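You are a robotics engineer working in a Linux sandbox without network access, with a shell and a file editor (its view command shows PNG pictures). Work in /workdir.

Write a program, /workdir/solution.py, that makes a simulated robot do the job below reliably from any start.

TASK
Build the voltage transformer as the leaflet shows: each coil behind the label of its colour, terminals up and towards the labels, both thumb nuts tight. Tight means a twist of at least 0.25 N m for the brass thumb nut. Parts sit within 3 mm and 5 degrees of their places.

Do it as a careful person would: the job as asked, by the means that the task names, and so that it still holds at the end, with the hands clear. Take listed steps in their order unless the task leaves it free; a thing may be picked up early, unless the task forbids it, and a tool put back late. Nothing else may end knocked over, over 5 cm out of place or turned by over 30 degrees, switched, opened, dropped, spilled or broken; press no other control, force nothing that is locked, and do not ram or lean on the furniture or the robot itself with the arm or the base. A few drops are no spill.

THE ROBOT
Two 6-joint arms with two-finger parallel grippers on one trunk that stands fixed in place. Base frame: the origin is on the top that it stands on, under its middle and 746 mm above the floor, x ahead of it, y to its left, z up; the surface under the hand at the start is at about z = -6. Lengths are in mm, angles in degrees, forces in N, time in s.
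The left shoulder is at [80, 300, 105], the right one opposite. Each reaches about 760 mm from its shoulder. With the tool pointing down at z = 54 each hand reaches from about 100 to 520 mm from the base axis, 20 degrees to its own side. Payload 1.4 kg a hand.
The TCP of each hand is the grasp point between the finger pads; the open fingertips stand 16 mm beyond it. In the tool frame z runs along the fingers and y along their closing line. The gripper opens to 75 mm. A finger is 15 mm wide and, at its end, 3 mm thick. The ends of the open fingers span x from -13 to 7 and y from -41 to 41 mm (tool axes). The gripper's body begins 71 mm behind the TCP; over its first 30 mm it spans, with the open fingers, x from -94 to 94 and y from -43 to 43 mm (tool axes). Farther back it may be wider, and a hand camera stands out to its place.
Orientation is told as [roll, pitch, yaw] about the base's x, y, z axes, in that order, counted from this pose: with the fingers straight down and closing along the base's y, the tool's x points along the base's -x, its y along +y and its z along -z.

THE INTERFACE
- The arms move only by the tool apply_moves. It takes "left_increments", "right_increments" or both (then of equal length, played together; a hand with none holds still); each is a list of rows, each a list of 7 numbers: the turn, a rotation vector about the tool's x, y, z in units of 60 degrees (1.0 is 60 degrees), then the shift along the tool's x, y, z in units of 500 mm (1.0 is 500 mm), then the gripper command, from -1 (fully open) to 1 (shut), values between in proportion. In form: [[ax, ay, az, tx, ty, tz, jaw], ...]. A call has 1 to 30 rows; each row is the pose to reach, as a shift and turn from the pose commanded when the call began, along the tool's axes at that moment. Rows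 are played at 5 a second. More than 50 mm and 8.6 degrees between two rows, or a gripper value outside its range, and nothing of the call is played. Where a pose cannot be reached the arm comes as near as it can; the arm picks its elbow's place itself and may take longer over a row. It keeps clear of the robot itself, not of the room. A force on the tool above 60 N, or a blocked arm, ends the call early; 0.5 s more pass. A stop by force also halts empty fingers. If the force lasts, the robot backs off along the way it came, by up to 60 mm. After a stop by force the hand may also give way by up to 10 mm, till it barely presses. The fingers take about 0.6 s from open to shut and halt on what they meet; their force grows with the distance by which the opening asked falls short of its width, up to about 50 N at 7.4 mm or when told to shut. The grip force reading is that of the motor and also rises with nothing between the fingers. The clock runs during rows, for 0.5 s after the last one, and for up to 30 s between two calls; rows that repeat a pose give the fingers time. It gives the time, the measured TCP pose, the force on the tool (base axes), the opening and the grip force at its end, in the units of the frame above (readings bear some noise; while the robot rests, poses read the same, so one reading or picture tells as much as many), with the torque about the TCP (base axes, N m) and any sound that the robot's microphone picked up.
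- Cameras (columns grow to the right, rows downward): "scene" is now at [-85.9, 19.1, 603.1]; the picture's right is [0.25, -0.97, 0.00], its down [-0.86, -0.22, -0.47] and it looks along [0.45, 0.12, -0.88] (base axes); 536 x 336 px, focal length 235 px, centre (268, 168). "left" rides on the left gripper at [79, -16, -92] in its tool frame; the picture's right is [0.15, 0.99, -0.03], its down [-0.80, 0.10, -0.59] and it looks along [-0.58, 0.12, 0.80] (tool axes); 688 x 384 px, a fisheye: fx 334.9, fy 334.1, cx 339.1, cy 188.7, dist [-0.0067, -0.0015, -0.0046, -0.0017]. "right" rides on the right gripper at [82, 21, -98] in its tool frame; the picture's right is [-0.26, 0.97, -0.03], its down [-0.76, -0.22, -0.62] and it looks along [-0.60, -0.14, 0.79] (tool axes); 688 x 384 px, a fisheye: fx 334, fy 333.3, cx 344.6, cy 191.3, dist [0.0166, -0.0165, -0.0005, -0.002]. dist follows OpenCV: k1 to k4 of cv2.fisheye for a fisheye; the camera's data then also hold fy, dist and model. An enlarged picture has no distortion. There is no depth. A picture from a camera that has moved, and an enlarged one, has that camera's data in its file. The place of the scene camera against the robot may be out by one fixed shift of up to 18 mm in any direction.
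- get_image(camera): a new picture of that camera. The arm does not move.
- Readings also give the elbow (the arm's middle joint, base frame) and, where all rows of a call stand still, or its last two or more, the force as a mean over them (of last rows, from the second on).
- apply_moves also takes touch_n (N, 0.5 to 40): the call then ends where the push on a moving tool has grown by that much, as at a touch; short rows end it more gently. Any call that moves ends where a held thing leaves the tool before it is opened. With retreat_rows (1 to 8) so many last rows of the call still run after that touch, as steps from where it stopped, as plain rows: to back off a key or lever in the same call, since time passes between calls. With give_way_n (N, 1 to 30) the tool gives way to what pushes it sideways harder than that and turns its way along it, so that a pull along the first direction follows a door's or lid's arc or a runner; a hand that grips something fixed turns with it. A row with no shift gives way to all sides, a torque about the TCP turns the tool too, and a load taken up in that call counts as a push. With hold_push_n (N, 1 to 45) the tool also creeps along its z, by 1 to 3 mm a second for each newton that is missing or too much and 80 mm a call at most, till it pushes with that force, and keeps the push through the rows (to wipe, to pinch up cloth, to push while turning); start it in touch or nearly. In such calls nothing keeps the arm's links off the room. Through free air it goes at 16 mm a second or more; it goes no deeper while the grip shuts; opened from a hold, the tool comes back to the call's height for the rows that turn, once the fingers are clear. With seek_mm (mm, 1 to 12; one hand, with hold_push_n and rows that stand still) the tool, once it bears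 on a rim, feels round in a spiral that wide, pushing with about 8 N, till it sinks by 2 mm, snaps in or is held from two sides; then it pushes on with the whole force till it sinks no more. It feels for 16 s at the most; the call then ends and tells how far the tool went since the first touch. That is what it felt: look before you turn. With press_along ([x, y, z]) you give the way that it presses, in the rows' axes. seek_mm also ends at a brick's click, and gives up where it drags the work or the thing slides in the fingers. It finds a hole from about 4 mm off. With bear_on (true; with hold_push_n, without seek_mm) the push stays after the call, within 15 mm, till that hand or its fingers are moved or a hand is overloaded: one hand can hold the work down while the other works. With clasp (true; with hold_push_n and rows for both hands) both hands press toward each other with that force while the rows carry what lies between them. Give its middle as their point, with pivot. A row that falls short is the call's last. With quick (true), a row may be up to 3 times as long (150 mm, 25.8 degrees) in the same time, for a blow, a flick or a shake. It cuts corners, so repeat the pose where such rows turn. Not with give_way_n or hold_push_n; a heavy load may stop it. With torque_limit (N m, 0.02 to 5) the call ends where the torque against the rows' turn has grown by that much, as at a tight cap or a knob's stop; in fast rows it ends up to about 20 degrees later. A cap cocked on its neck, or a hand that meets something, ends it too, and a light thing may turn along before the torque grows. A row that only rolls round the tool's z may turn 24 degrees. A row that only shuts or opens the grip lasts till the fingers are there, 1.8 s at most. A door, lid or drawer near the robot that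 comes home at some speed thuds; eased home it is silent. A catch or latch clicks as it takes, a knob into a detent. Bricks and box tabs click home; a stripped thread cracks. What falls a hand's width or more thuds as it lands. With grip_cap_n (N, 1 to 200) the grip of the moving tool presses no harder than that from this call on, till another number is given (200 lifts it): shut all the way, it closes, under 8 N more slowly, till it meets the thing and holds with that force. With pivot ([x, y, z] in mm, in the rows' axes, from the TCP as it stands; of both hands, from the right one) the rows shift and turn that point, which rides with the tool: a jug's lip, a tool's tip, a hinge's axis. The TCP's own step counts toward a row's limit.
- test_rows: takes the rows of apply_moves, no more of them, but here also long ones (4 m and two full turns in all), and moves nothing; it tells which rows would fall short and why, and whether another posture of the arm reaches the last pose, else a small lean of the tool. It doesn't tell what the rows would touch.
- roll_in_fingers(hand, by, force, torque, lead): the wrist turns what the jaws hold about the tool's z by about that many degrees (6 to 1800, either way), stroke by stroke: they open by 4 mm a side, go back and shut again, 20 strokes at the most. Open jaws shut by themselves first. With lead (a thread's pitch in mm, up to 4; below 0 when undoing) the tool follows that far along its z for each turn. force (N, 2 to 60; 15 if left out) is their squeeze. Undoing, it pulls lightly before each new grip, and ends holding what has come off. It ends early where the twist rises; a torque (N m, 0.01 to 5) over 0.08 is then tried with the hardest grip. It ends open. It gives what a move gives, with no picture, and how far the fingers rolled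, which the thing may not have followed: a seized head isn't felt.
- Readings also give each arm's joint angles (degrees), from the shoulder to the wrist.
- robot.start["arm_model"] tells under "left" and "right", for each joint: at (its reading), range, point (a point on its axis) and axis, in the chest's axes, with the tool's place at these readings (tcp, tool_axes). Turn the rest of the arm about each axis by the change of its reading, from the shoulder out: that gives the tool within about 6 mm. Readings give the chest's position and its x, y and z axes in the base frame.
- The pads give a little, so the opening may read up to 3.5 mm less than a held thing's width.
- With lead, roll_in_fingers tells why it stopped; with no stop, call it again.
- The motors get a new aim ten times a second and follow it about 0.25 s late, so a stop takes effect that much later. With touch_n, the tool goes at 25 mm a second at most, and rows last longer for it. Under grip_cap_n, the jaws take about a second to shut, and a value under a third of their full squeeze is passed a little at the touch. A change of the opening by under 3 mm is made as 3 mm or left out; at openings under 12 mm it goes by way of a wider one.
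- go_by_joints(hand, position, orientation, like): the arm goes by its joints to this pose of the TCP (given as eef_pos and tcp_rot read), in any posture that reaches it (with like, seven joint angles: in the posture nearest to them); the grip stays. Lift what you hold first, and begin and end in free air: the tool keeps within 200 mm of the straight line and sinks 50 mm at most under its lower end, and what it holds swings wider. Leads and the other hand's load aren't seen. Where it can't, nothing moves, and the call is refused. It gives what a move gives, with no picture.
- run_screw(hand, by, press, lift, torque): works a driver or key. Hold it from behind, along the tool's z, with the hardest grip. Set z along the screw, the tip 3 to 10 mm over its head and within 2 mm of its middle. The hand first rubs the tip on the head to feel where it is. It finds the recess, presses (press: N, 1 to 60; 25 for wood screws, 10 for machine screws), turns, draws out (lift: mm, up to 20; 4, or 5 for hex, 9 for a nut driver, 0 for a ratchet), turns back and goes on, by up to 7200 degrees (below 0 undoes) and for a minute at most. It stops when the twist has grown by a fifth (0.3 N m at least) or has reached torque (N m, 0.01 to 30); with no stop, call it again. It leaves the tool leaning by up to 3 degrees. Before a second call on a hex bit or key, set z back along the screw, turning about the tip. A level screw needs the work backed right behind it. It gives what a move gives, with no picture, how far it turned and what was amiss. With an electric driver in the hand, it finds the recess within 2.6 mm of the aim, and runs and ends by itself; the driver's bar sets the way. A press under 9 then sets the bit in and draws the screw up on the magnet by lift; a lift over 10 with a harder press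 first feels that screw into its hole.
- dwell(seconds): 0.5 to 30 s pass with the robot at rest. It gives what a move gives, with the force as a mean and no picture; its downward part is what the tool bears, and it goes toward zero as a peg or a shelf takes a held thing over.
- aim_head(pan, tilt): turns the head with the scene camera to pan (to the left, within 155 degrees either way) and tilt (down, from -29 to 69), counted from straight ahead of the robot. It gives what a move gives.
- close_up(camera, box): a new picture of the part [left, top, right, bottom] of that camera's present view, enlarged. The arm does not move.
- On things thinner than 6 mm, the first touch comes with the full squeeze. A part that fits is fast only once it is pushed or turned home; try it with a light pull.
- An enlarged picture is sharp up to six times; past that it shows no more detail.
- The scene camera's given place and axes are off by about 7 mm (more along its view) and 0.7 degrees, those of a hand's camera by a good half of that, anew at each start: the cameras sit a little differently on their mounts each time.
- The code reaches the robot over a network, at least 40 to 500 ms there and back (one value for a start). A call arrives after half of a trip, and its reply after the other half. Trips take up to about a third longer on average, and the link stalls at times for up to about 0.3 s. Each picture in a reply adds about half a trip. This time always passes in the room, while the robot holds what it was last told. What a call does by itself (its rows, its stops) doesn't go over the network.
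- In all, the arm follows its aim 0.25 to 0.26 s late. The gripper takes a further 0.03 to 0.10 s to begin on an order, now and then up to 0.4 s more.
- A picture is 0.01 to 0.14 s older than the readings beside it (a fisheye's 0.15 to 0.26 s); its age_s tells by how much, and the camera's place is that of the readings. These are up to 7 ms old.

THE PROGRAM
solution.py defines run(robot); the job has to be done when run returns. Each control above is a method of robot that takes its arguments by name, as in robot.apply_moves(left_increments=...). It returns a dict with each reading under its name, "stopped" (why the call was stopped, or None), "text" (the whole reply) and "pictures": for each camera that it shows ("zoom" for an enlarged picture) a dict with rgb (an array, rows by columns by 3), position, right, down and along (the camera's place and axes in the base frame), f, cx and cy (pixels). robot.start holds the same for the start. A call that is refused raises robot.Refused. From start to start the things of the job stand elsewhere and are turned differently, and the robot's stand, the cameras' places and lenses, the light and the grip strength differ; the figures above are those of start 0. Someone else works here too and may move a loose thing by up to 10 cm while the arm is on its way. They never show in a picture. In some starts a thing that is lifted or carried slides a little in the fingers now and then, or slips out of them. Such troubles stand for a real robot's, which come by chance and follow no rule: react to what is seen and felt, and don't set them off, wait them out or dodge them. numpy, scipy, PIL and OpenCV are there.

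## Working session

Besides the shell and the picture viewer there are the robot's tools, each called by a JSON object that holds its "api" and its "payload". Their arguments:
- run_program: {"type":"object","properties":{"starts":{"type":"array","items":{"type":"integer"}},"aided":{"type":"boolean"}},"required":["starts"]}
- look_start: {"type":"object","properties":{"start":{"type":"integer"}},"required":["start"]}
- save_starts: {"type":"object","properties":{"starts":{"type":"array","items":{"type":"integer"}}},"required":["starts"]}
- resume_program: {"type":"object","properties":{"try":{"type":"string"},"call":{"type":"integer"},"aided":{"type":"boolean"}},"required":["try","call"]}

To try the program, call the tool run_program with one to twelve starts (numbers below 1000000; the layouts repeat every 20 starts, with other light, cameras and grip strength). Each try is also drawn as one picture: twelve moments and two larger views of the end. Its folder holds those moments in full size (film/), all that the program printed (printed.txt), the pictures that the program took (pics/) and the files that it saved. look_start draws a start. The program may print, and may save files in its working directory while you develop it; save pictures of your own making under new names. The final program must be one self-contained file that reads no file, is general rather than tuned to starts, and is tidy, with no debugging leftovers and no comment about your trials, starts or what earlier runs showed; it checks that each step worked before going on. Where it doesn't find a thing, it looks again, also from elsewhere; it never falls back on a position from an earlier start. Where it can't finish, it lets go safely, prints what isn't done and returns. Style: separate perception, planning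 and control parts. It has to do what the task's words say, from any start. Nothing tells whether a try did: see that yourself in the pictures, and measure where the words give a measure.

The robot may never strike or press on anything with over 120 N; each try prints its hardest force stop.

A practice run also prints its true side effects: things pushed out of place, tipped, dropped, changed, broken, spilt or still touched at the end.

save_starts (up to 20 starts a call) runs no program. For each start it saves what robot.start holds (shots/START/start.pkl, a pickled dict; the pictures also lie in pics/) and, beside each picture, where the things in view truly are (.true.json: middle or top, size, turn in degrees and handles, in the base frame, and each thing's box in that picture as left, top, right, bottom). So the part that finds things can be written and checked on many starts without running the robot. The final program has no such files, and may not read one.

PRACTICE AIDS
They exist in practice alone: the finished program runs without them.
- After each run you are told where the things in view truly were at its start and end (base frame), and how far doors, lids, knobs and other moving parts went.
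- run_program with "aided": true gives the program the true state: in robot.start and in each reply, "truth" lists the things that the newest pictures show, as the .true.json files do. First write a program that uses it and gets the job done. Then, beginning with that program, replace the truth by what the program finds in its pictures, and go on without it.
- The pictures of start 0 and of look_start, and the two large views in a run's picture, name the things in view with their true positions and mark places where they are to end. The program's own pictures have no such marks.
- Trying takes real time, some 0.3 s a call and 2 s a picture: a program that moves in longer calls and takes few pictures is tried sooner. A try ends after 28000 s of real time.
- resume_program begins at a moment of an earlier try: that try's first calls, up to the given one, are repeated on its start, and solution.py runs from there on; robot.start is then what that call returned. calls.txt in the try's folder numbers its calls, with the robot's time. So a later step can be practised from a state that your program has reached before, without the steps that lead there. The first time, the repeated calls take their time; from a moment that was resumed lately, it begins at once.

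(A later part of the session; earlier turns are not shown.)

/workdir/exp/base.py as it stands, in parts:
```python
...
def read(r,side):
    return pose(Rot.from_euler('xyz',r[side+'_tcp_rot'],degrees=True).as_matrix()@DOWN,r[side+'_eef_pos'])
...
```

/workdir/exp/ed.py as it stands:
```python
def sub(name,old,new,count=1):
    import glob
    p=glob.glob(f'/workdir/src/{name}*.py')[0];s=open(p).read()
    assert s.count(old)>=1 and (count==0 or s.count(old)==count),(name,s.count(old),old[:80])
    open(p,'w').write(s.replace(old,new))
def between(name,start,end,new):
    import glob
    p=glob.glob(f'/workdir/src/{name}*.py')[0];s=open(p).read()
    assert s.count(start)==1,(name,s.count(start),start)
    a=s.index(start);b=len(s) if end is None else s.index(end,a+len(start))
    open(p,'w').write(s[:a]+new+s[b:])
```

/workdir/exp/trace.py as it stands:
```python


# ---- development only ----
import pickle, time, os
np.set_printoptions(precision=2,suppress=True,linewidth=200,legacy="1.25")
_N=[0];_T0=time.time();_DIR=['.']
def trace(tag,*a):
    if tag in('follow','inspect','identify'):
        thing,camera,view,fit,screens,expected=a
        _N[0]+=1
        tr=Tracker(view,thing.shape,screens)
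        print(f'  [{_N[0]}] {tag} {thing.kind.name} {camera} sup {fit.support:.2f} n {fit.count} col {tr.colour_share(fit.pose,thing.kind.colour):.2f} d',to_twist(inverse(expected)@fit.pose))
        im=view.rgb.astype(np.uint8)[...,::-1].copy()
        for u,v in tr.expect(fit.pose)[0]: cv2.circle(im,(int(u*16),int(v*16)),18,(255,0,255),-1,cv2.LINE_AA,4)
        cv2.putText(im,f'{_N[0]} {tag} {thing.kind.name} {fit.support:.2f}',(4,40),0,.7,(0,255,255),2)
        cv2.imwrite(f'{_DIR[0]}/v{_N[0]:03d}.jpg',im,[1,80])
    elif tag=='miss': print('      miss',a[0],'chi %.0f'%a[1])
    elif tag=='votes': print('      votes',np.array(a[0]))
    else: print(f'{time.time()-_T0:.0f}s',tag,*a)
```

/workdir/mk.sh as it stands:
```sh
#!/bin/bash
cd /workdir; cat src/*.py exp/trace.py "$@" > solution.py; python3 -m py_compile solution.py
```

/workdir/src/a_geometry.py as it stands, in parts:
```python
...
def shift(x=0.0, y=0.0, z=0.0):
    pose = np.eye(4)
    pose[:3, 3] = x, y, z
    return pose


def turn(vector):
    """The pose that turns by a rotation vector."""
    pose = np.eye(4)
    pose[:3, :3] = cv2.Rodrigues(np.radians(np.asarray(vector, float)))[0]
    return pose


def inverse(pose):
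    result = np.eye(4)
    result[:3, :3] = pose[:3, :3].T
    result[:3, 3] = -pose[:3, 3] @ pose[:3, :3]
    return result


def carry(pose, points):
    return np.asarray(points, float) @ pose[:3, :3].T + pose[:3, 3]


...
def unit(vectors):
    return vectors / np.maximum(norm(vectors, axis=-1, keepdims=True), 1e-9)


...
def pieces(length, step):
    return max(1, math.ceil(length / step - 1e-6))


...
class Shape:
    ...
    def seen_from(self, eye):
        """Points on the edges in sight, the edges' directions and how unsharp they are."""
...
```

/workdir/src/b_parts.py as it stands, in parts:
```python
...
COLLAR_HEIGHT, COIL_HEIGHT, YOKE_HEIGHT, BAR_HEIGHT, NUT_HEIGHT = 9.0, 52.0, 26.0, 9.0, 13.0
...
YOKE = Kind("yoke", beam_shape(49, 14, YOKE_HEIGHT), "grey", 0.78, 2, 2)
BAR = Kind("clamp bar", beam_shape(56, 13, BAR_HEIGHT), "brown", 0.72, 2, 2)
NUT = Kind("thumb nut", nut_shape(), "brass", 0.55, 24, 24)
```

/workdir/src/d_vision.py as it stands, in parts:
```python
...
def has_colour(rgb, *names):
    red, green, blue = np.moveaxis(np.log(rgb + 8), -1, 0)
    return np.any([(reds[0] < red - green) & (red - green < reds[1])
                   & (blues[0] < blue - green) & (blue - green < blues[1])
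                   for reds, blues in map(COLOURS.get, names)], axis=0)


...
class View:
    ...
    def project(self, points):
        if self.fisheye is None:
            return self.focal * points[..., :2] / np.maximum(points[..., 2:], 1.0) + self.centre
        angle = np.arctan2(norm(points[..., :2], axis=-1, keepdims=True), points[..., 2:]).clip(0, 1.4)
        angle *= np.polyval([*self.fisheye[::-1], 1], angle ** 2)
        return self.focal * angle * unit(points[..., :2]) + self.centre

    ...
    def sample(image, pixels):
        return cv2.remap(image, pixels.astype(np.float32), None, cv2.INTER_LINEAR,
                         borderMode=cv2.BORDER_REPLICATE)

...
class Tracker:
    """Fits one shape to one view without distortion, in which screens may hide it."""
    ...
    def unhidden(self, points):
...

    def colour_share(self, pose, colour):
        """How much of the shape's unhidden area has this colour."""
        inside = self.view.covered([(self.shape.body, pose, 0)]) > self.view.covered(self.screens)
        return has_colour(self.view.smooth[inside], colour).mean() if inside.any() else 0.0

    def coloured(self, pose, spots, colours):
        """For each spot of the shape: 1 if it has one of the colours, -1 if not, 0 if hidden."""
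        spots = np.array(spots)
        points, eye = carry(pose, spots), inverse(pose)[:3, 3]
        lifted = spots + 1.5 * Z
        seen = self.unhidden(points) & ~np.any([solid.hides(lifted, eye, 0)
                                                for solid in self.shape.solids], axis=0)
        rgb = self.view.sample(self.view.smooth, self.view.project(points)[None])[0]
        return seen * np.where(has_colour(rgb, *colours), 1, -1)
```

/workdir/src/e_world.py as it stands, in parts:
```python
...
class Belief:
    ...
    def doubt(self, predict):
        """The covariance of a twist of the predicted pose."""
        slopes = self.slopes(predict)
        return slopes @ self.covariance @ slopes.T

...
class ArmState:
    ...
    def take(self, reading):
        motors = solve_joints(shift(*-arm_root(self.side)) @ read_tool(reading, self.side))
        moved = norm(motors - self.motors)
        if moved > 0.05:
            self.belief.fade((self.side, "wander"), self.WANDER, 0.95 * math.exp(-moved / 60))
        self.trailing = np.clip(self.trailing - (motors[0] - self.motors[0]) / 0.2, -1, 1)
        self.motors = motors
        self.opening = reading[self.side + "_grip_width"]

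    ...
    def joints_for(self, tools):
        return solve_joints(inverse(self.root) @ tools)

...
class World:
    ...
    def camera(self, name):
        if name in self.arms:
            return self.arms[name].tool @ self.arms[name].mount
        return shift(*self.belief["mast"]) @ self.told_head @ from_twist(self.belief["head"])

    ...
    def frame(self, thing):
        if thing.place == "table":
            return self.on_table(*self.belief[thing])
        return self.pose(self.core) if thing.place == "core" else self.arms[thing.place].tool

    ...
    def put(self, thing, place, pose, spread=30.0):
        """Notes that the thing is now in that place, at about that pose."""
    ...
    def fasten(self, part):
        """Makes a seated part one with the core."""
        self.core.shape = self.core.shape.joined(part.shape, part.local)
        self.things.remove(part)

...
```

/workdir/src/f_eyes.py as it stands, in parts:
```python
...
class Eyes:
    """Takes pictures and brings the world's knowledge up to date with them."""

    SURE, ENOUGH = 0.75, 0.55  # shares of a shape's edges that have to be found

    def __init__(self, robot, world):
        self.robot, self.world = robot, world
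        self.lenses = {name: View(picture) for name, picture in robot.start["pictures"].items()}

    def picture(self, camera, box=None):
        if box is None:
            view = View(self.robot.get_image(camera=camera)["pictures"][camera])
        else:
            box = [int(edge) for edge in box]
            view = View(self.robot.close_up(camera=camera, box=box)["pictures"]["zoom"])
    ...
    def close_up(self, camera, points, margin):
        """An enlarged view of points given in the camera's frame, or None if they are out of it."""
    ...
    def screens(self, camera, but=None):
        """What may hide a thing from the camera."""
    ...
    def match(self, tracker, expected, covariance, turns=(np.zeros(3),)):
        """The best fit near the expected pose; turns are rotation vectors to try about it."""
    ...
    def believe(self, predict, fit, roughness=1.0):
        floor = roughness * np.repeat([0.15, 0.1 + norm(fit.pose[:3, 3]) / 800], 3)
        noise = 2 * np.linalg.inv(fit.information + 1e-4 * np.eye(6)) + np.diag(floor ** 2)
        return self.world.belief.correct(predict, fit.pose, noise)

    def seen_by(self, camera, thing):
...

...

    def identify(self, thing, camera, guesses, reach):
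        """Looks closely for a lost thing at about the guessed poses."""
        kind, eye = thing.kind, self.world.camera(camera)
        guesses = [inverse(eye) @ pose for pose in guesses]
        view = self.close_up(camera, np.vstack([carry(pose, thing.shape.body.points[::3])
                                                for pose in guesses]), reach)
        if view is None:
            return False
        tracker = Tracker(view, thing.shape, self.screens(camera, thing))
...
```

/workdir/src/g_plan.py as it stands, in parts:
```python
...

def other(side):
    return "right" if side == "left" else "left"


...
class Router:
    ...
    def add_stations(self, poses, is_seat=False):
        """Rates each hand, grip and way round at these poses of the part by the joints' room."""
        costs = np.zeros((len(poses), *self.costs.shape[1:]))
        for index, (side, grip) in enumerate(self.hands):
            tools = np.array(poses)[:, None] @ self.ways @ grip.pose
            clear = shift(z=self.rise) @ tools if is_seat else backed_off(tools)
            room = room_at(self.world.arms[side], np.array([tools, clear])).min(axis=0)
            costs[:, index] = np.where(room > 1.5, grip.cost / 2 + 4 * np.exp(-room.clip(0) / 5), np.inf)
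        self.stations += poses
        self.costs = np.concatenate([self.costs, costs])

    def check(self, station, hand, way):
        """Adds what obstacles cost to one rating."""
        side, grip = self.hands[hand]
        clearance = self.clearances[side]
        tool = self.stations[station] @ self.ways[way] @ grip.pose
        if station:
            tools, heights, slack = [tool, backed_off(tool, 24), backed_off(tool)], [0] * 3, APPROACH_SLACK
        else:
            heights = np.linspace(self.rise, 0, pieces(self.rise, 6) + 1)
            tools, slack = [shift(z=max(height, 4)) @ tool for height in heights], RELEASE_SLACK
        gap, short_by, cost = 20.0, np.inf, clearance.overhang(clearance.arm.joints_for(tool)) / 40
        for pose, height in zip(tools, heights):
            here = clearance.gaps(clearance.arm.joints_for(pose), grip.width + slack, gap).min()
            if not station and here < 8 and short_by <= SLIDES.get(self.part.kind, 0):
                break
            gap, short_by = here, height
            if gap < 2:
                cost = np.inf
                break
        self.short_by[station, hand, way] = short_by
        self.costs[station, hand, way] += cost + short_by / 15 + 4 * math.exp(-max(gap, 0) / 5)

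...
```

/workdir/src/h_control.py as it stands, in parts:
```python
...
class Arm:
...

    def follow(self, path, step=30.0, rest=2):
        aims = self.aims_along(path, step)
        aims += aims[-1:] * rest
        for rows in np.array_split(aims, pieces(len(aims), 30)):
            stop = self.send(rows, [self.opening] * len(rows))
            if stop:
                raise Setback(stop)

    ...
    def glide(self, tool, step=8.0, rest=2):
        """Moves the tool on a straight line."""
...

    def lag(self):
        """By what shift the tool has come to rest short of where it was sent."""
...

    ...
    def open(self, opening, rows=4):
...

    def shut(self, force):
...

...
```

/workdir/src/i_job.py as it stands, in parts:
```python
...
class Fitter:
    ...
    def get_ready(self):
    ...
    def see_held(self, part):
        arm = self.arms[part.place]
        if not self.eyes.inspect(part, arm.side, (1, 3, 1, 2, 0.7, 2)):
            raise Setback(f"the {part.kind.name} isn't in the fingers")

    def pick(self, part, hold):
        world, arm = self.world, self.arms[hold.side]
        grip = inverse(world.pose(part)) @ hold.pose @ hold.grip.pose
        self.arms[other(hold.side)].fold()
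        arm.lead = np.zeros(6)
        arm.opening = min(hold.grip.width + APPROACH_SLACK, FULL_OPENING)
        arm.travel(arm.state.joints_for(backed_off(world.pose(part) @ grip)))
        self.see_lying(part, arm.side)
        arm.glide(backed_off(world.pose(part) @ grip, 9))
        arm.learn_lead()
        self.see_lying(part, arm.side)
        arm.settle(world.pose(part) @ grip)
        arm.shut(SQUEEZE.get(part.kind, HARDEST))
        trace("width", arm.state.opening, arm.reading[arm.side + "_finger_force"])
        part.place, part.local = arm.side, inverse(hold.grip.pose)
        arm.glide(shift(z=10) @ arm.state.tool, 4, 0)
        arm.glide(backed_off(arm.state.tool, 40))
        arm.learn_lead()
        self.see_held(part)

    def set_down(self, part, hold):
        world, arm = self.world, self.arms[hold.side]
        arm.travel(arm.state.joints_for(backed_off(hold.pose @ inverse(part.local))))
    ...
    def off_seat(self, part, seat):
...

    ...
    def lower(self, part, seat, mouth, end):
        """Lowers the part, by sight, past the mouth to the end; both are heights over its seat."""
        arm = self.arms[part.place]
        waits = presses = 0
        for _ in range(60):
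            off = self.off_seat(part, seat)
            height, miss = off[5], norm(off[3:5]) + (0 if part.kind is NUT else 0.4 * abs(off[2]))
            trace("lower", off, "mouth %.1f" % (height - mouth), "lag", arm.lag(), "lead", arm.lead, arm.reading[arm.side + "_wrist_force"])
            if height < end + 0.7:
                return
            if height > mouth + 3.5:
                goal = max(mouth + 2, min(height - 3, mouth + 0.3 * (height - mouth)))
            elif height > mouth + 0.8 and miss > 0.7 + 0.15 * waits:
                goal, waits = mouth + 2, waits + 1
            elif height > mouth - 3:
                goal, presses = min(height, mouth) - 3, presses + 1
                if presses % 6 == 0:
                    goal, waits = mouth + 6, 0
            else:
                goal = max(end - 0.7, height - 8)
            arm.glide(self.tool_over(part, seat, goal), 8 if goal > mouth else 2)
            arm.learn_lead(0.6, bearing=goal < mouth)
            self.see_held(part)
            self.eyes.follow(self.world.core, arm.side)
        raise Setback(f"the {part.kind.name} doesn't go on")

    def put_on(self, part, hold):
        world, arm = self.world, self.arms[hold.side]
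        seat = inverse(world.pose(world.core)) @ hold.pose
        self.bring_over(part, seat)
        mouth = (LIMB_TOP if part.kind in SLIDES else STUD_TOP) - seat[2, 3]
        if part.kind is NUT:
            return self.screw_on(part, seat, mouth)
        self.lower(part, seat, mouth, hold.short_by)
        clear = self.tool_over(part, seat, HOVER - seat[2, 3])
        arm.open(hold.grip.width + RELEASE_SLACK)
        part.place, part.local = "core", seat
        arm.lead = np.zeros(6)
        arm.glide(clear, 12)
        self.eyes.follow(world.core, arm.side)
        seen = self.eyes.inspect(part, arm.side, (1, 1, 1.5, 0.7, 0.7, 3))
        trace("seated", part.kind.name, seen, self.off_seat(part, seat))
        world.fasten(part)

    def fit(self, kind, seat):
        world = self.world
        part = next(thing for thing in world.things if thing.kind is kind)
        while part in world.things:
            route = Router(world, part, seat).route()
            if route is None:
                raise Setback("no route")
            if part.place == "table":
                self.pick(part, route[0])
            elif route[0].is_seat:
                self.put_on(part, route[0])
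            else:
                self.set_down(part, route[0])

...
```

View /tmp/m.png

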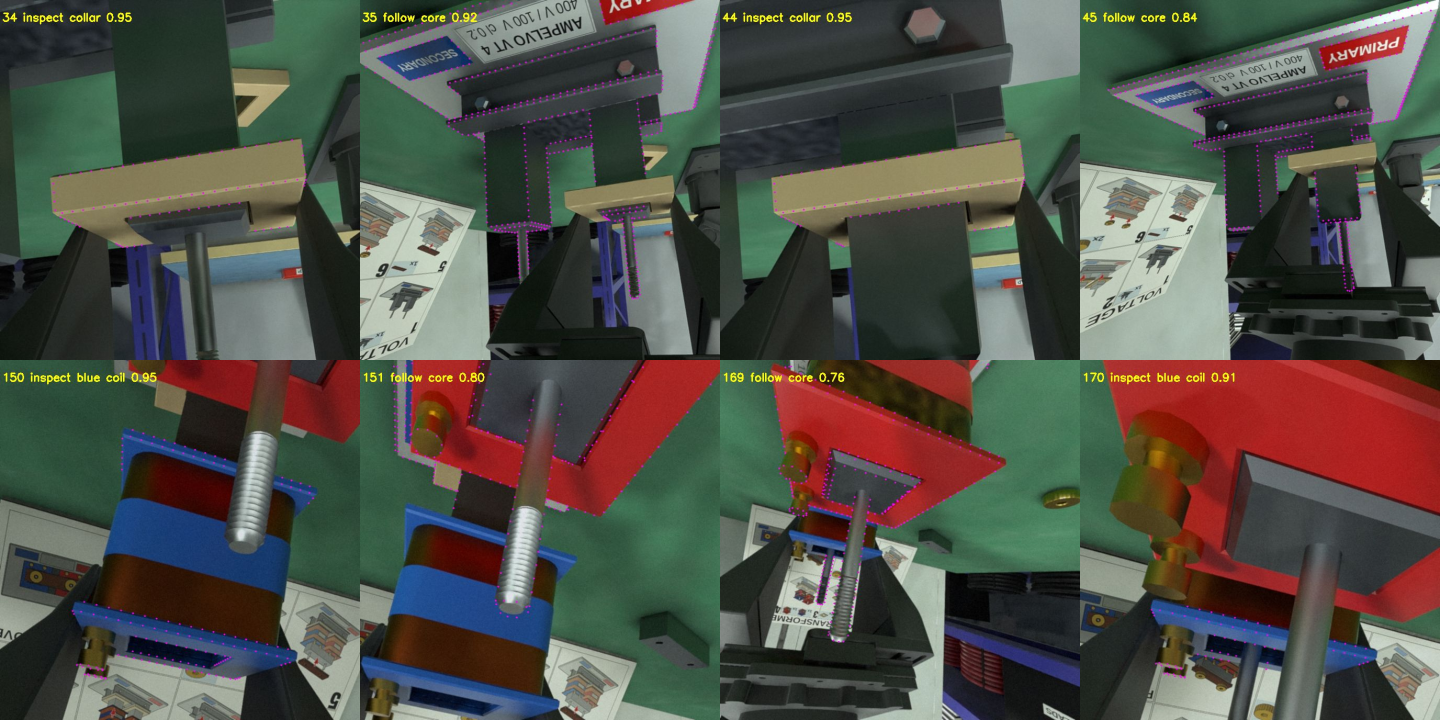

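```bash
cd /workdir && grep "lower" runs/011_start6/printed.txt | sed 's/  */ /g' | sed -n '14,19p;29,46p' | cut -c1-170; python3 - <<'EOF'
exec(open('/workdir/exp/ed.py').read())
between('d_','    def colour_share','    def coloured','''    def colour_share(self, pose, colour):
        """How much of the shape's unhidden area has this colour."""
        points = carry(pose, self.shape.seen_from(inverse(pose)[:3, 3])[0])
        middle = carry(pose, self.shape.edges[:, :3].mean(axis=0))
        points = np.linspace(points, middle * points[:, 2:] / middle[2], 7)[1:4].reshape(-1, 3)
        pixels = self.view.project(points[self.unhidden(points)])
        if not len(pixels):
            return 0.0
        return has_colour(self.view.sample(self.view.smooth, pixels[None]), colour).mean()

''')
between('f_','    def follow(self','    def identify','''    def in_sight(self, thing, camera):
        """The thing's edge points that the camera should see, in its frame."""
        pose = self.seen_by(camera, thing)()
        edges = carry(pose, thing.shape.seen_from(inverse(pose)[:3, 3])[0])
        tracker = Tracker(self.lenses[camera], thing.shape, self.screens(camera, thing))
        return edges[tracker.unhidden(edges) & (unit(edges)[:, 2] > 0.65)]

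    def follow(self, thing, camera, view=None):
        """Measures a thing that stands on the table. None: hidden; False: not where it was."""
        edges = self.in_sight(thing, camera)
        if len(edges) < 40:
            return None
        predict = self.seen_by(camera, thing)
        covariance = self.world.belief.doubt(predict) + np.diag([0.3, 0.3, 0.3, 1, 1, 1])
        spread = np.sqrt(np.diag(covariance))
        view = view or self.close_up(camera, edges, 6 + 3 * spread[3:].max())
        tracker = Tracker(view, thing.shape, self.screens(camera, thing))
        yaws = spread[2] * np.array([-1.5, 0, 1.5] if spread[2] > 1.2 else [0])
        fit = self.match(tracker, predict(), covariance, np.outer(yaws, Z))
        trace("follow", thing, camera, view, fit, tracker.screens, predict())
        if fit.count < 35:
            return None
        return fit.support > self.ENOUGH and self.believe(predict, fit)

    def inspect(self, part, camera, view=None):
        """Measures a part in a hand or on the core. None: hidden; False: not there."""
        edges = self.in_sight(part, camera)
        if len(edges) < 25:
            return None
        spread = np.array(self.PLAY_ON_CORE if part.place == "core" else self.PLAY_IN_HAND)
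        axes = np.kron(np.eye(2), part.local[:3, :3].T)
        loosest = spread[:3].argmax()
        turns = np.outer(spread[loosest] * np.arange(-4, 5), axes[:3, loosest])
        tracker = Tracker(view or self.close_up(camera, edges, 12), part.shape, self.screens(camera, part))
        expected = self.seen_by(camera, part)()
        fit = self.match(tracker, expected, axes @ np.diag(spread ** 2) @ axes.T, turns)
        trace("inspect", part, camera, tracker.view, fit, tracker.screens, expected)
        if fit.support < self.ENOUGH or fit.count < 20:
            return False
        self.world.put(part, part.place, self.world.camera(camera) @ fit.pose)
        return True

    def compare(self, part, camera):
        """Measures the core and a part on it or over it in one picture."""
        core = self.world.core
        view = self.close_up(camera, np.vstack([self.in_sight(thing, camera) for thing in (part, core)]), 8)
        if view is None:
            return None, None
        return self.follow(core, camera, view), self.inspect(part, camera, view)

''')
sub('f_','''have to be found
''','''have to be found
    PLAY_IN_HAND = (1.0, 3.0, 1.0, 2.0, 0.7, 2.0)  # spreads of a twist in the tool's frame
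    PLAY_ON_CORE = (1.5, 1.5, 2.0, 0.8, 0.8, 3.0)  # and in the core's
''')
sub('i_','''        arm = self.arms[part.place]
        if not self.eyes.inspect(part, arm.side, (1, 3, 1, 2, 0.7, 2)):
''','''        if not self.eyes.inspect(part, part.place):
''')
sub('i_','''            self.see_held(part)
            self.eyes.follow(self.world.core, arm.side)

''','''            self.eyes.compare(part, arm.side)

''')
sub('i_','''            self.see_held(part)
            self.eyes.follow(self.world.core, arm.side)
        raise''','''            if height > mouth - 3 or arm.lag()[2] < -3:
                self.eyes.compare(part, arm.side)
            if part.kind is NUT and presses >= 3:
                trace("nut rests", self.off_seat(part, seat), arm.lag())
                return
        raise''')
between('i_','''        arm.glide(clear, 12)''','''    def fit(self''','''        seen = self.eyes.compare(part, arm.side)
        trace("seated", part.kind.name, seen, self.off_seat(part, seat))
        arm.glide(clear, 12)
        world.fasten(part)

''')
sub('g_','''            costs[:, index] = np.where''','''            if is_seat and self.part.kind is NUT:
                room = np.min([np.roll(room, ahead, axis=1) for ahead in range(FIRST_STROKE // 15 + 1)], axis=0)
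            costs[:, index] = np.where''')
sub('g_','''        gap, short_by, cost = 20.0''','''            if self.part.kind is NUT:
                tools += [self.stations[0] @ shift(z=NUT_HEIGHT) @ self.ways[way - ahead] @ grip.pose
                          for ahead in range(FIRST_STROKE // 15 + 1)]
                heights = [0] * len(tools)
        gap, short_by, cost = 20.0''')
sub('g_','''

def other(''','''FIRST_STROKE = 120  # how far a nut is turned before it is first let go


def other(''')
EOF
cat > exp/t1.py <<'EOF'
def screw_on(self, part, seat, mouth):
    arm=self.arms[part.place];side=arm.side;w=self.world
    def say(tag):
        r=arm.reading;t=[x for x in r['text'].split('\n') if 'ound' in x or 'stop' in x]
        trace(tag,'lag',arm.lag(),'dq',arm.wanted-arm.state.motors,'F',r[side+'_wrist_force'],'M',r[side+'_moment'],'w',r[side+'_grip_width'],r[side+'_finger_force'],t)
    def look(tag):
        s=self.eyes.compare(part,side);trace(tag,s,self.off_seat(part,seat))
    self.lower(part,seat,mouth,0)
    h=self.off_seat(part,seat)[5];grip=inverse(part.local)
    def arc(a,b,h):
        C=w.pose(w.core)@seat
        arm.follow(arm.state.joints_for(np.array([C@shift(z=h)@turn(k*Z)@grip for k in np.linspace(a,b,pieces(abs(b-a),6)+1)[1:]])))
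    arc(0,-120,h-1.5);say('turned');look('held')
    for k in range(9):
        arm.open(38);w.put(part,'core',w.pose(part));arm.lead=np.zeros(6);look('free')
        h=self.off_seat(part,seat)[5]
        arc(-120,0,h+1);say('back');look('free')
        arm.shut(15);say('shut')
        arc(0,-120,h);say('turned')
    arm.open(38);look('free')
    w.fasten(part)
Fitter.screw_on=screw_on
def run(robot):
    f=Fitter(robot);f.get_ready()
    for kind,x,z in ((YOKE,0,102),(BAR,0,128),(NUT,35,137)): f.fit(kind,shift(x,0,z))
EOF
./mk.sh exp/t1.py; cat > exp/log.sh <<'EOF'
#!/bin/bash
# usage: log.sh RUN PATTERN [width]
grep -E "$2" /workdir/runs/$1/printed.txt | sed 's/  */ /g; s/\[ /[/g; s/array//g' | cut -c1-${3:-150}
EOF
chmod +x exp/log.sh
```

```text
149s lower [ -0.18 0.17 -0.71 1.85 -2.57 124.82] mouth 61.7 lag [-2.11 -1.5 -1.16] lead [-0.12 -0.14 0.59 0.24 0.46 0.48] [-1.2, 0.6, 2.3]
154s lower [ 0.91 1.33 -0.28 -5.71 2.91 76.35] mouth 13.3 lag [3.39 4.69 4.05] lead [-0.14 -0.16 0.33 -0.36 0.55 0.53] [4.2, 4.7, 2.0]
158s lower [ 0.32 0.26 0.13 -2.11 1.08 65.91] mouth 2.8 lag [1.23 2.05 1.25] lead [-0.08 -0.12 0.19 -0.59 0.43 0.37] [3.3, 3.7, 2.1]
162s lower [ 0.09 -0.01 0.09 -1.03 0.37 65.27] mouth 2.2 lag [ 0.51 0.78 -0.42] lead [-0.04 -0.03 0.15 -0.69 0.34 0.26] [1.9, 2.7, 2.3]
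166s lower [ 0.11 -0.01 0.08 -1.08 0.3 65.18] mouth 2.1 lag [-0.3 1.24 0.02] lead [ 0.08 0.04 0.07 -0.75 0.24 0.17] [-1.2, -0.5, 0.2]
170s lower [ 0.16 0.06 0.09 -0.96 0.31 64.9 ] mouth 1.8 lag [0.63 0.68 0.3 ] lead [ 0.11 0.04 0.05 -0.88 0.13 0.09] [-5.0, -4.9, -2.2]
216s lower [ 0.14 0.09 -0.28 0.54 -0.36 17.71] mouth -45.4 lag [-0.21 -0.66 -0.93] lead [-0.03 0.06 -0.16 -0.12 -0.05 -0.05] [-4.5, -6.4, -1.2]
254s lower [ 1.03 1.35 -0.87 -3.3 1.96 111.74] mouth 57.6 lag [ 1.8 -1.52 3. ] lead [-0.33 0.21 -0.27 0.25 2.18 0.56] [0.3, -0.1, -1.1]
258s lower [ 0.23 0.56 -0.19 -2.08 -0.18 72.06] mouth 18.0 lag [ 1.98 0.54 -0.64] lead [-0.22 0.18 0.04 -0.09 2.56 0.61] [1.2, 0.9, 0.2]
263s lower [ 0.24 -0.11 0.11 -0.92 0.73 58.09] mouth 4.0 lag [ 1.11 -0.45 1.29] lead [-0.04 0.05 -0.06 -0.16 2.49 0.33] [0.7, -0.6, -0.1]
267s lower [-0.1 -0.11 0.11 -0.91 -0.27 55.58] mouth 1.5 lag [ 0.18 -0.08 0.6 ] lead [ 0.01 -0.05 -0.1 -0.14 2.41 0.06] [-1.4, -0.1, -1.0]
271s lower [-0.17 -0.05 0.13 -1. -0.32 55.78] mouth 1.7 lag [ 0.59 -0.05 0.36] lead [ 0.1 -0.09 -0.11 -0.13 2.4 -0.22] [-1.5, 0.4, -1.8]
275s lower [-0.2 -0.11 0.24 -0.3 -0.51 55.62] mouth 1.5 lag [0.22 0.44 0.39] lead [ 0.14 -0.18 -0.1 -0.06 2.37 -0.46] [-1.2, -1.8, -0.6]
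280s lower [-0.07 0.02 0.05 0.62 0.07 51.64] mouth -2.5 lag [-0.56 -0.26 -0.46] lead [ 0.09 -0.14 -0.17 0.02 2.3 -0.45] [-4.3, -3.1, -2.0]
285s lower [-0.07 0.08 0.07 0.61 -0.1 49.16] mouth -4.9 lag [-0.44 0.02 -0.57] lead [ 0.03 -0.13 -0.18 0.08 2.31 -0.4 ] [-0.8, -0.9, -1.0]
291s lower [-0.22 0.08 -0. 0.72 0.14 42.99] mouth -11.1 lag [-0.74 -0.24 -1.75] lead [-0.09 0.05 -0.32 0.29 2.34 -0.22] [-0.7, 0.4, 1.4]
297s lower [-0.05 0.07 0.04 0.64 0.13 36.38] mouth -17.7 lag [ 0.36 0.3 -1.31] lead [-0.06 0.12 -0.35 0.35 2.39 -0.13] [0.2, 0.3, 0.3]
303s lower [ 0.25 0.01 -0.14 0.04 0.16 30.04] mouth -24.1 lag [ 0.24 0.17 -1.66] lead [-0.05 0.09 -0.3 0.28 2.45 -0.02] [1.0, 0.1, -0.7]
309s lower [ 0.44 -0.01 -0.1 0.06 -0.17 22.03] mouth -32.1 lag [-0.35 0.34 -0.13] lead [-0.08 -0.12 -0.12 0.09 2.41 0.03] [0.3, -1.2, -0.4]
315s lower [ 0.19 -0.05 -0.28 -0.16 0.2 13.72] mouth -40.4 lag [ 0.15 -0.16 0.32] lead [-0.05 -0.07 -0.18 0.08 2.39 0.2 ] [-0.4, -5.5, -1.6]
321s lower [-0.15 -0.13 -0.26 -0.11 -0.03 7.14] mouth -47.0 lag [-0.1 -0.01 -1.42] lead [-0.04 0.06 -0.34 0.27 2.34 0.35] [-0.3, 0.1, 0.7]
327s lower [ 0.24 -0.17 -0.16 0.08 0.05 0.75] mouth -53.4 lag [-0.78 -0.16 -1.52] lead [-0.1 -0.06 -0.29 0.2 2.23 0.38] [0.1, 6.1, -2.4]
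332s lower [ 0.24 -0.18 -0.18 0.06 0.07 0.74] mouth -53.4 lag [ 0.02 0.19 -1.52] lead [-0.05 -0.14 -0.27 0.15 2.13 0.44] [0.6, 4.4, -2.7]
337s lower [ 0.06 -0.15 -0.05 0.02 0.17 0.83] mouth -53.3 lag [ 0.15 0.07 -1.61] lead [-0.01 -0.15 -0.29 0.17 2.07 0.43] [-0.8, 0.5, -2.3]
```

{"api": "run_program", "payload": {"starts": [6,31], "aided": true}}

```text
start 6: the program crashed; ended at 201 s after 131 calls; force stops 0; side effects: none; picture: runs/012_start6/film.png
truly, at the start (base frame, mm): transformer core middle [215.0, 43.0, 70.0], turned 2.0 degrees; pressboard collar middle [170.0, 185.0, 0.0], turned 156.0 degrees; red coil middle [320.0, 159.0, 26.0], turned -118.0 degrees; pressboard collar middle [391.0, 38.0, 0.0], turned -158.0 degrees; blue coil middle [329.0, -185.0, 26.0], turned -91.0 degrees; iron yoke middle [418.0, 290.0, 8.0], turned 67.0 degrees; clamp bar middle [223.0, -265.0, 0.0], turned 122.0 degrees; brass thumb nut middle [222.0, 271.0, 2.0], turned 139.0 degrees; brass thumb nut middle [292.0, -375.0, 2.0], turned -21.0 degrees; transformer leaflet middle [607.0, 103.0, 128.0], turned -90.0 degrees
truly, at the end (base frame, mm): transformer core middle [215.0, 43.0, 70.0], turned 2.0 degrees; pressboard collar middle [170.0, 185.0, 0.0], turned 156.0 degrees; red coil middle [320.0, 159.0, 26.0], turned -118.0 degrees; pressboard collar middle [391.0, 38.0, 0.0], turned -158.0 degrees; blue coil middle [329.0, -185.0, 26.0], turned -91.0 degrees; iron yoke middle [215.0, 42.0, 110.0], turned 2.0 degrees; clamp bar middle [215.0, 44.0, 128.0], turned -178.0 degrees; brass thumb nut middle [222.0, 271.0, 2.0], turned 139.0 degrees; brass thumb nut middle [292.0, -375.0, 2.0], turned -21.0 degrees; transformer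 leaflet middle [607.0, 103.0, 128.0], turned -90.0 degrees
15] [0.7, -8.0, -3.8]
190s lower [-0.03  0.02 -0.15  0.21 -0.21  1.51] mouth -20.5 lag [ 0.11 -0.15 -2.24] lead [-0.04  0.06 -0.5   0.15 -0.18 -0.02] [0.5, -7.7, -2.8]
191s lower [-0.03  0.02 -0.15  0.23 -0.1   1.31] mouth -20.7 lag [ 0.17 -0.06 -2.04] lead [-0.06  0.01 -0.45  0.1  -0.16  0.12] [0.8, -3.4, 0.6]
193s lower [-0.03  0.02 -0.15  0.23 -0.1   1.31] mouth -20.7 lag [ 0.19 -0.04 -2.03] lead [-0.09 -0.03 -0.39  0.05 -0.14  0.25] [0.2, -3.4, 1.4]
194s lower [-0.03  0.02 -0.15  0.23 -0.1   1.31] mouth -20.7 lag [ 0.19 -0.04 -2.03] lead [-0.12 -0.08 -0.34  0.   -0.12  0.38] [0.1, -3.7, 0.2]
196s lower [-0.02 -0.08  0.    0.04 -0.1   1.32] mouth -20.7 lag [-0.91  0.36 -2.03] lead [-0.01 -0.08 -0.32 -0.01 -0.17  0.36] [-0.6, 2.1, 2.5]
198s lower [-0.02 -0.08  0.    0.04 -0.1   1.22] mouth -20.8 lag [-0.01 -0.06 -1.92] lead [ 0.01 -0.08 -0.29 -0.02 -0.22  0.35] [0.1, 2.4, 0.9]
199s lower [-0.02 -0.08  0.    0.04 -0.1   1.22] mouth -20.8 lag [-0.01 -0.06 -1.92] lead [ 0.03 -0.09 -0.27 -0.03 -0.27  0.33] [-1.4, 1.5, 1.7]
201s lower [-0.01  0.31 -0.05 -0.79  0.31  0.65] mouth -21.4 lag [-0.51  0.14 -1.32] lead [ 0.01 -0.05 -0.39  0.11 -0.09  0.34] [-0.6, 6.7, 3.9]
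  [58] follow core right sup 0.83 n 307 col 0.75 d [-0.13  0.02 -0.06 -0.19 -0.79 -0.3 ]
      miss [-0.13  0.02 -0.06 -0.19 -0.79 -0.3 ] chi 0
  [59] inspect clamp bar right sup 0.96 n 102 col 0.83 d [ 0.18  0.98 -0.16 -0.9  -0.2   0.14]
204s seated clamp bar (True, True) [ 0.18  0.98 -0.16 -0.9  -0.2   0.14]
205s route thumb nut 1.8 37 [('right', array([225., 269.]), 42, 0.5, 0), ('right', array([253.,  42.]), 42, 1.3, 0)]
Traceback (most recent call last):
  File "solution.py", line 1768, in run
    for kind,x,z in ((YOKE,0,102),(BAR,0,128),(NUT,35,137)): f.fit(kind,shift(x,0,z))
                                                             ~~~~~^^^^^^^^^^^^^^^^^^^
  File "solution.py", line 1708, in fit
    self.pick(part, route[0])
    ~~~~~~~~~^^^^^^^^^^^^^^^^
  File "solution.py", line 1610, in pick
    arm.travel(arm.state.joints_for(backed_off(world.pose(part) @ grip)))
    ~~~~~~~~~~^^^^^^^^^^^^^^^^^^^^^^^^^^^^^^^^^^^^^^^^^^^^^^^^^^^^^^^^^^^
  File "solution.py", line 1488, in travel
    raise Setback("the arm has no clear path")
<run_path>.Setback: the arm has no clear path

start 31: the program crashed; ended at 46 s after 49 calls; force stops 0; side effects: none; picture: runs/012_start31/film.png
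truly, at the start (base frame, mm): transformer core middle [204.0, 51.0, 65.0], turned 87.0 degrees; pressboard collar middle [454.0, 409.0, -5.0], turned -152.0 degrees; red coil middle [336.0, 148.0, 21.0], turned 51.0 degrees; pressboard collar middle [153.0, -134.0, -5.0], turned -65.0 degrees; blue coil middle [371.0, -184.0, 21.0], turned -138.0 degrees; iron yoke middle [465.0, 133.0, 3.0], turned 60.0 degrees; clamp bar middle [229.0, -395.0, -5.0], turned 147.0 degrees; brass thumb nut middle [303.0, 284.0, -3.0], turned -5.0 degrees; brass thumb nut middle [371.0, -254.0, -3.0], turned -30.0 degrees; transformer leaflet middle [602.0, -15.0, 123.0], turned -94.0 degrees
truly, at the end (base frame, mm): transformer core middle [204.0, 51.0, 65.0], turned 87.0 degrees; pressboard collar middle [454.0, 409.0, -5.0], turned -152.0 degrees; red coil middle [336.0, 148.0, 21.0], turned 51.0 degrees; pressboard collar middle [153.0, -134.0, -5.0], turned -65.0 degrees; blue coil middle [371.0, -184.0, 21.0], turned -138.0 degrees; iron yoke middle [443.0, 57.0, 3.0], turned 62.0 degrees; clamp bar middle [229.0, -395.0, -5.0], turned 147.0 degrees; brass thumb nut middle [303.0, 284.0, -3.0], turned -5.0 degrees; brass thumb nut middle [371.0, -254.0, -3.0], turned -30.0 degrees; transformer leaflet middle [602.0, -15.0, 123.0], turned -94.0 degrees
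 -1.28   0.34  -0.51   7.33 -10.28  -0.49] chi 2
  [13] follow thumb nut right sup 0.98 n 87 col 0.93 d [-0.01 -0.22 -0.06 -1.56 -0.53  3.15]
      miss [-0.01 -0.22 -0.06 -1.56 -0.53  3.15] chi 13
  [14] identify clamp bar scene sup 0.98 n 182 col 1.00 d [0. 0. 0. 0. 0. 0.]
      miss [-0.06  0.01  0.   -0.   -0.   -1.48] chi 0
  [15] follow yoke left sup 0.97 n 188 col 0.68 d [ 0.04  0.9  -0.35 -3.48  2.48 -0.44]
      miss [ 0.04  0.9  -0.35 -3.48  2.48 -0.44] chi 1
  [16] follow collar left sup 0.97 n 192 col 0.83 d [-0.01  0.05 -0.09  0.25 -0.16 -0.14]
      miss [-0.01  0.05 -0.09  0.25 -0.16 -0.14] chi 0
  [17] follow blue coil left sup 1.00 n 248 col 0.63 d [-0.5  -0.45 -0.48  6.18 -4.62 -2.98]
      miss [-0.5  -0.45 -0.48  6.18 -4.62 -2.98] chi 1
  [18] follow clamp bar left sup 1.00 n 182 col 1.00 d [-0.22 -0.12 -0.04  0.02 -1.05 -1.09]
      miss [-0.22 -0.12 -0.04  0.02 -1.05 -1.09] chi 1
  [19] follow core right sup 0.86 n 397 col 0.73 d [0.21 0.25 0.3  4.06 0.83 1.39]
      miss [0.21 0.25 0.3  4.06 0.83 1.39] chi 2
  [20] follow red coil right sup 1.00 n 252 col 0.71 d [ 0.    0.09  0.01  0.17  0.63 -0.36]
      miss [ 0.    0.09  0.01  0.17  0.63 -0.36] chi 0
44s route yoke 0.8 10 [('left', array([467., 136.]), 24, 0.4, 0), ('left', array([207.,  51.]), 24, 0.4, 0)]
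  [21] follow yoke left sup 0.20 n 132 col 0.52 d [ -2.19   0.33   0.45   4.97 -13.12   7.52]
  [22] identify yoke left sup 0.80 n 181 col 0.26 d [0. 0. 0. 0. 0. 0.]
      miss [ 3.74  0.45 -0.01 -0.    0.    5.43] chi 83
  [23] identify yoke left sup 0.49 n 106 col 0.85 d [0. 0. 0. 0. 0. 0.]
  [24] identify yoke left sup 0.29 n 31 col 0.00 d [0. 0. 0. 0. 0. 0.]
Traceback (most recent call last):
  File "solution.py", line 1768, in run
    for kind,x,z in ((YOKE,0,102),(BAR,0,128),(NUT,35,137)): f.fit(kind,shift(x,0,z))
                                                             ~~~~~^^^^^^^^^^^^^^^^^^^
  File "solution.py", line 1708, in fit
    self.pick(part, route[0])
    ~~~~~~~~~^^^^^^^^^^^^^^^^
  File "solution.py", line 1611, in pick
    self.see_lying(part, arm.side)
    ~~~~~~~~~~~~~~^^^^^^^^^^^^^^^^
  File "solution.py", line 1598, in see_lying
    raise Setback(f"the {part.kind.name} isn't where it was")
<run_path>.Setback: the yoke isn't where it was
```

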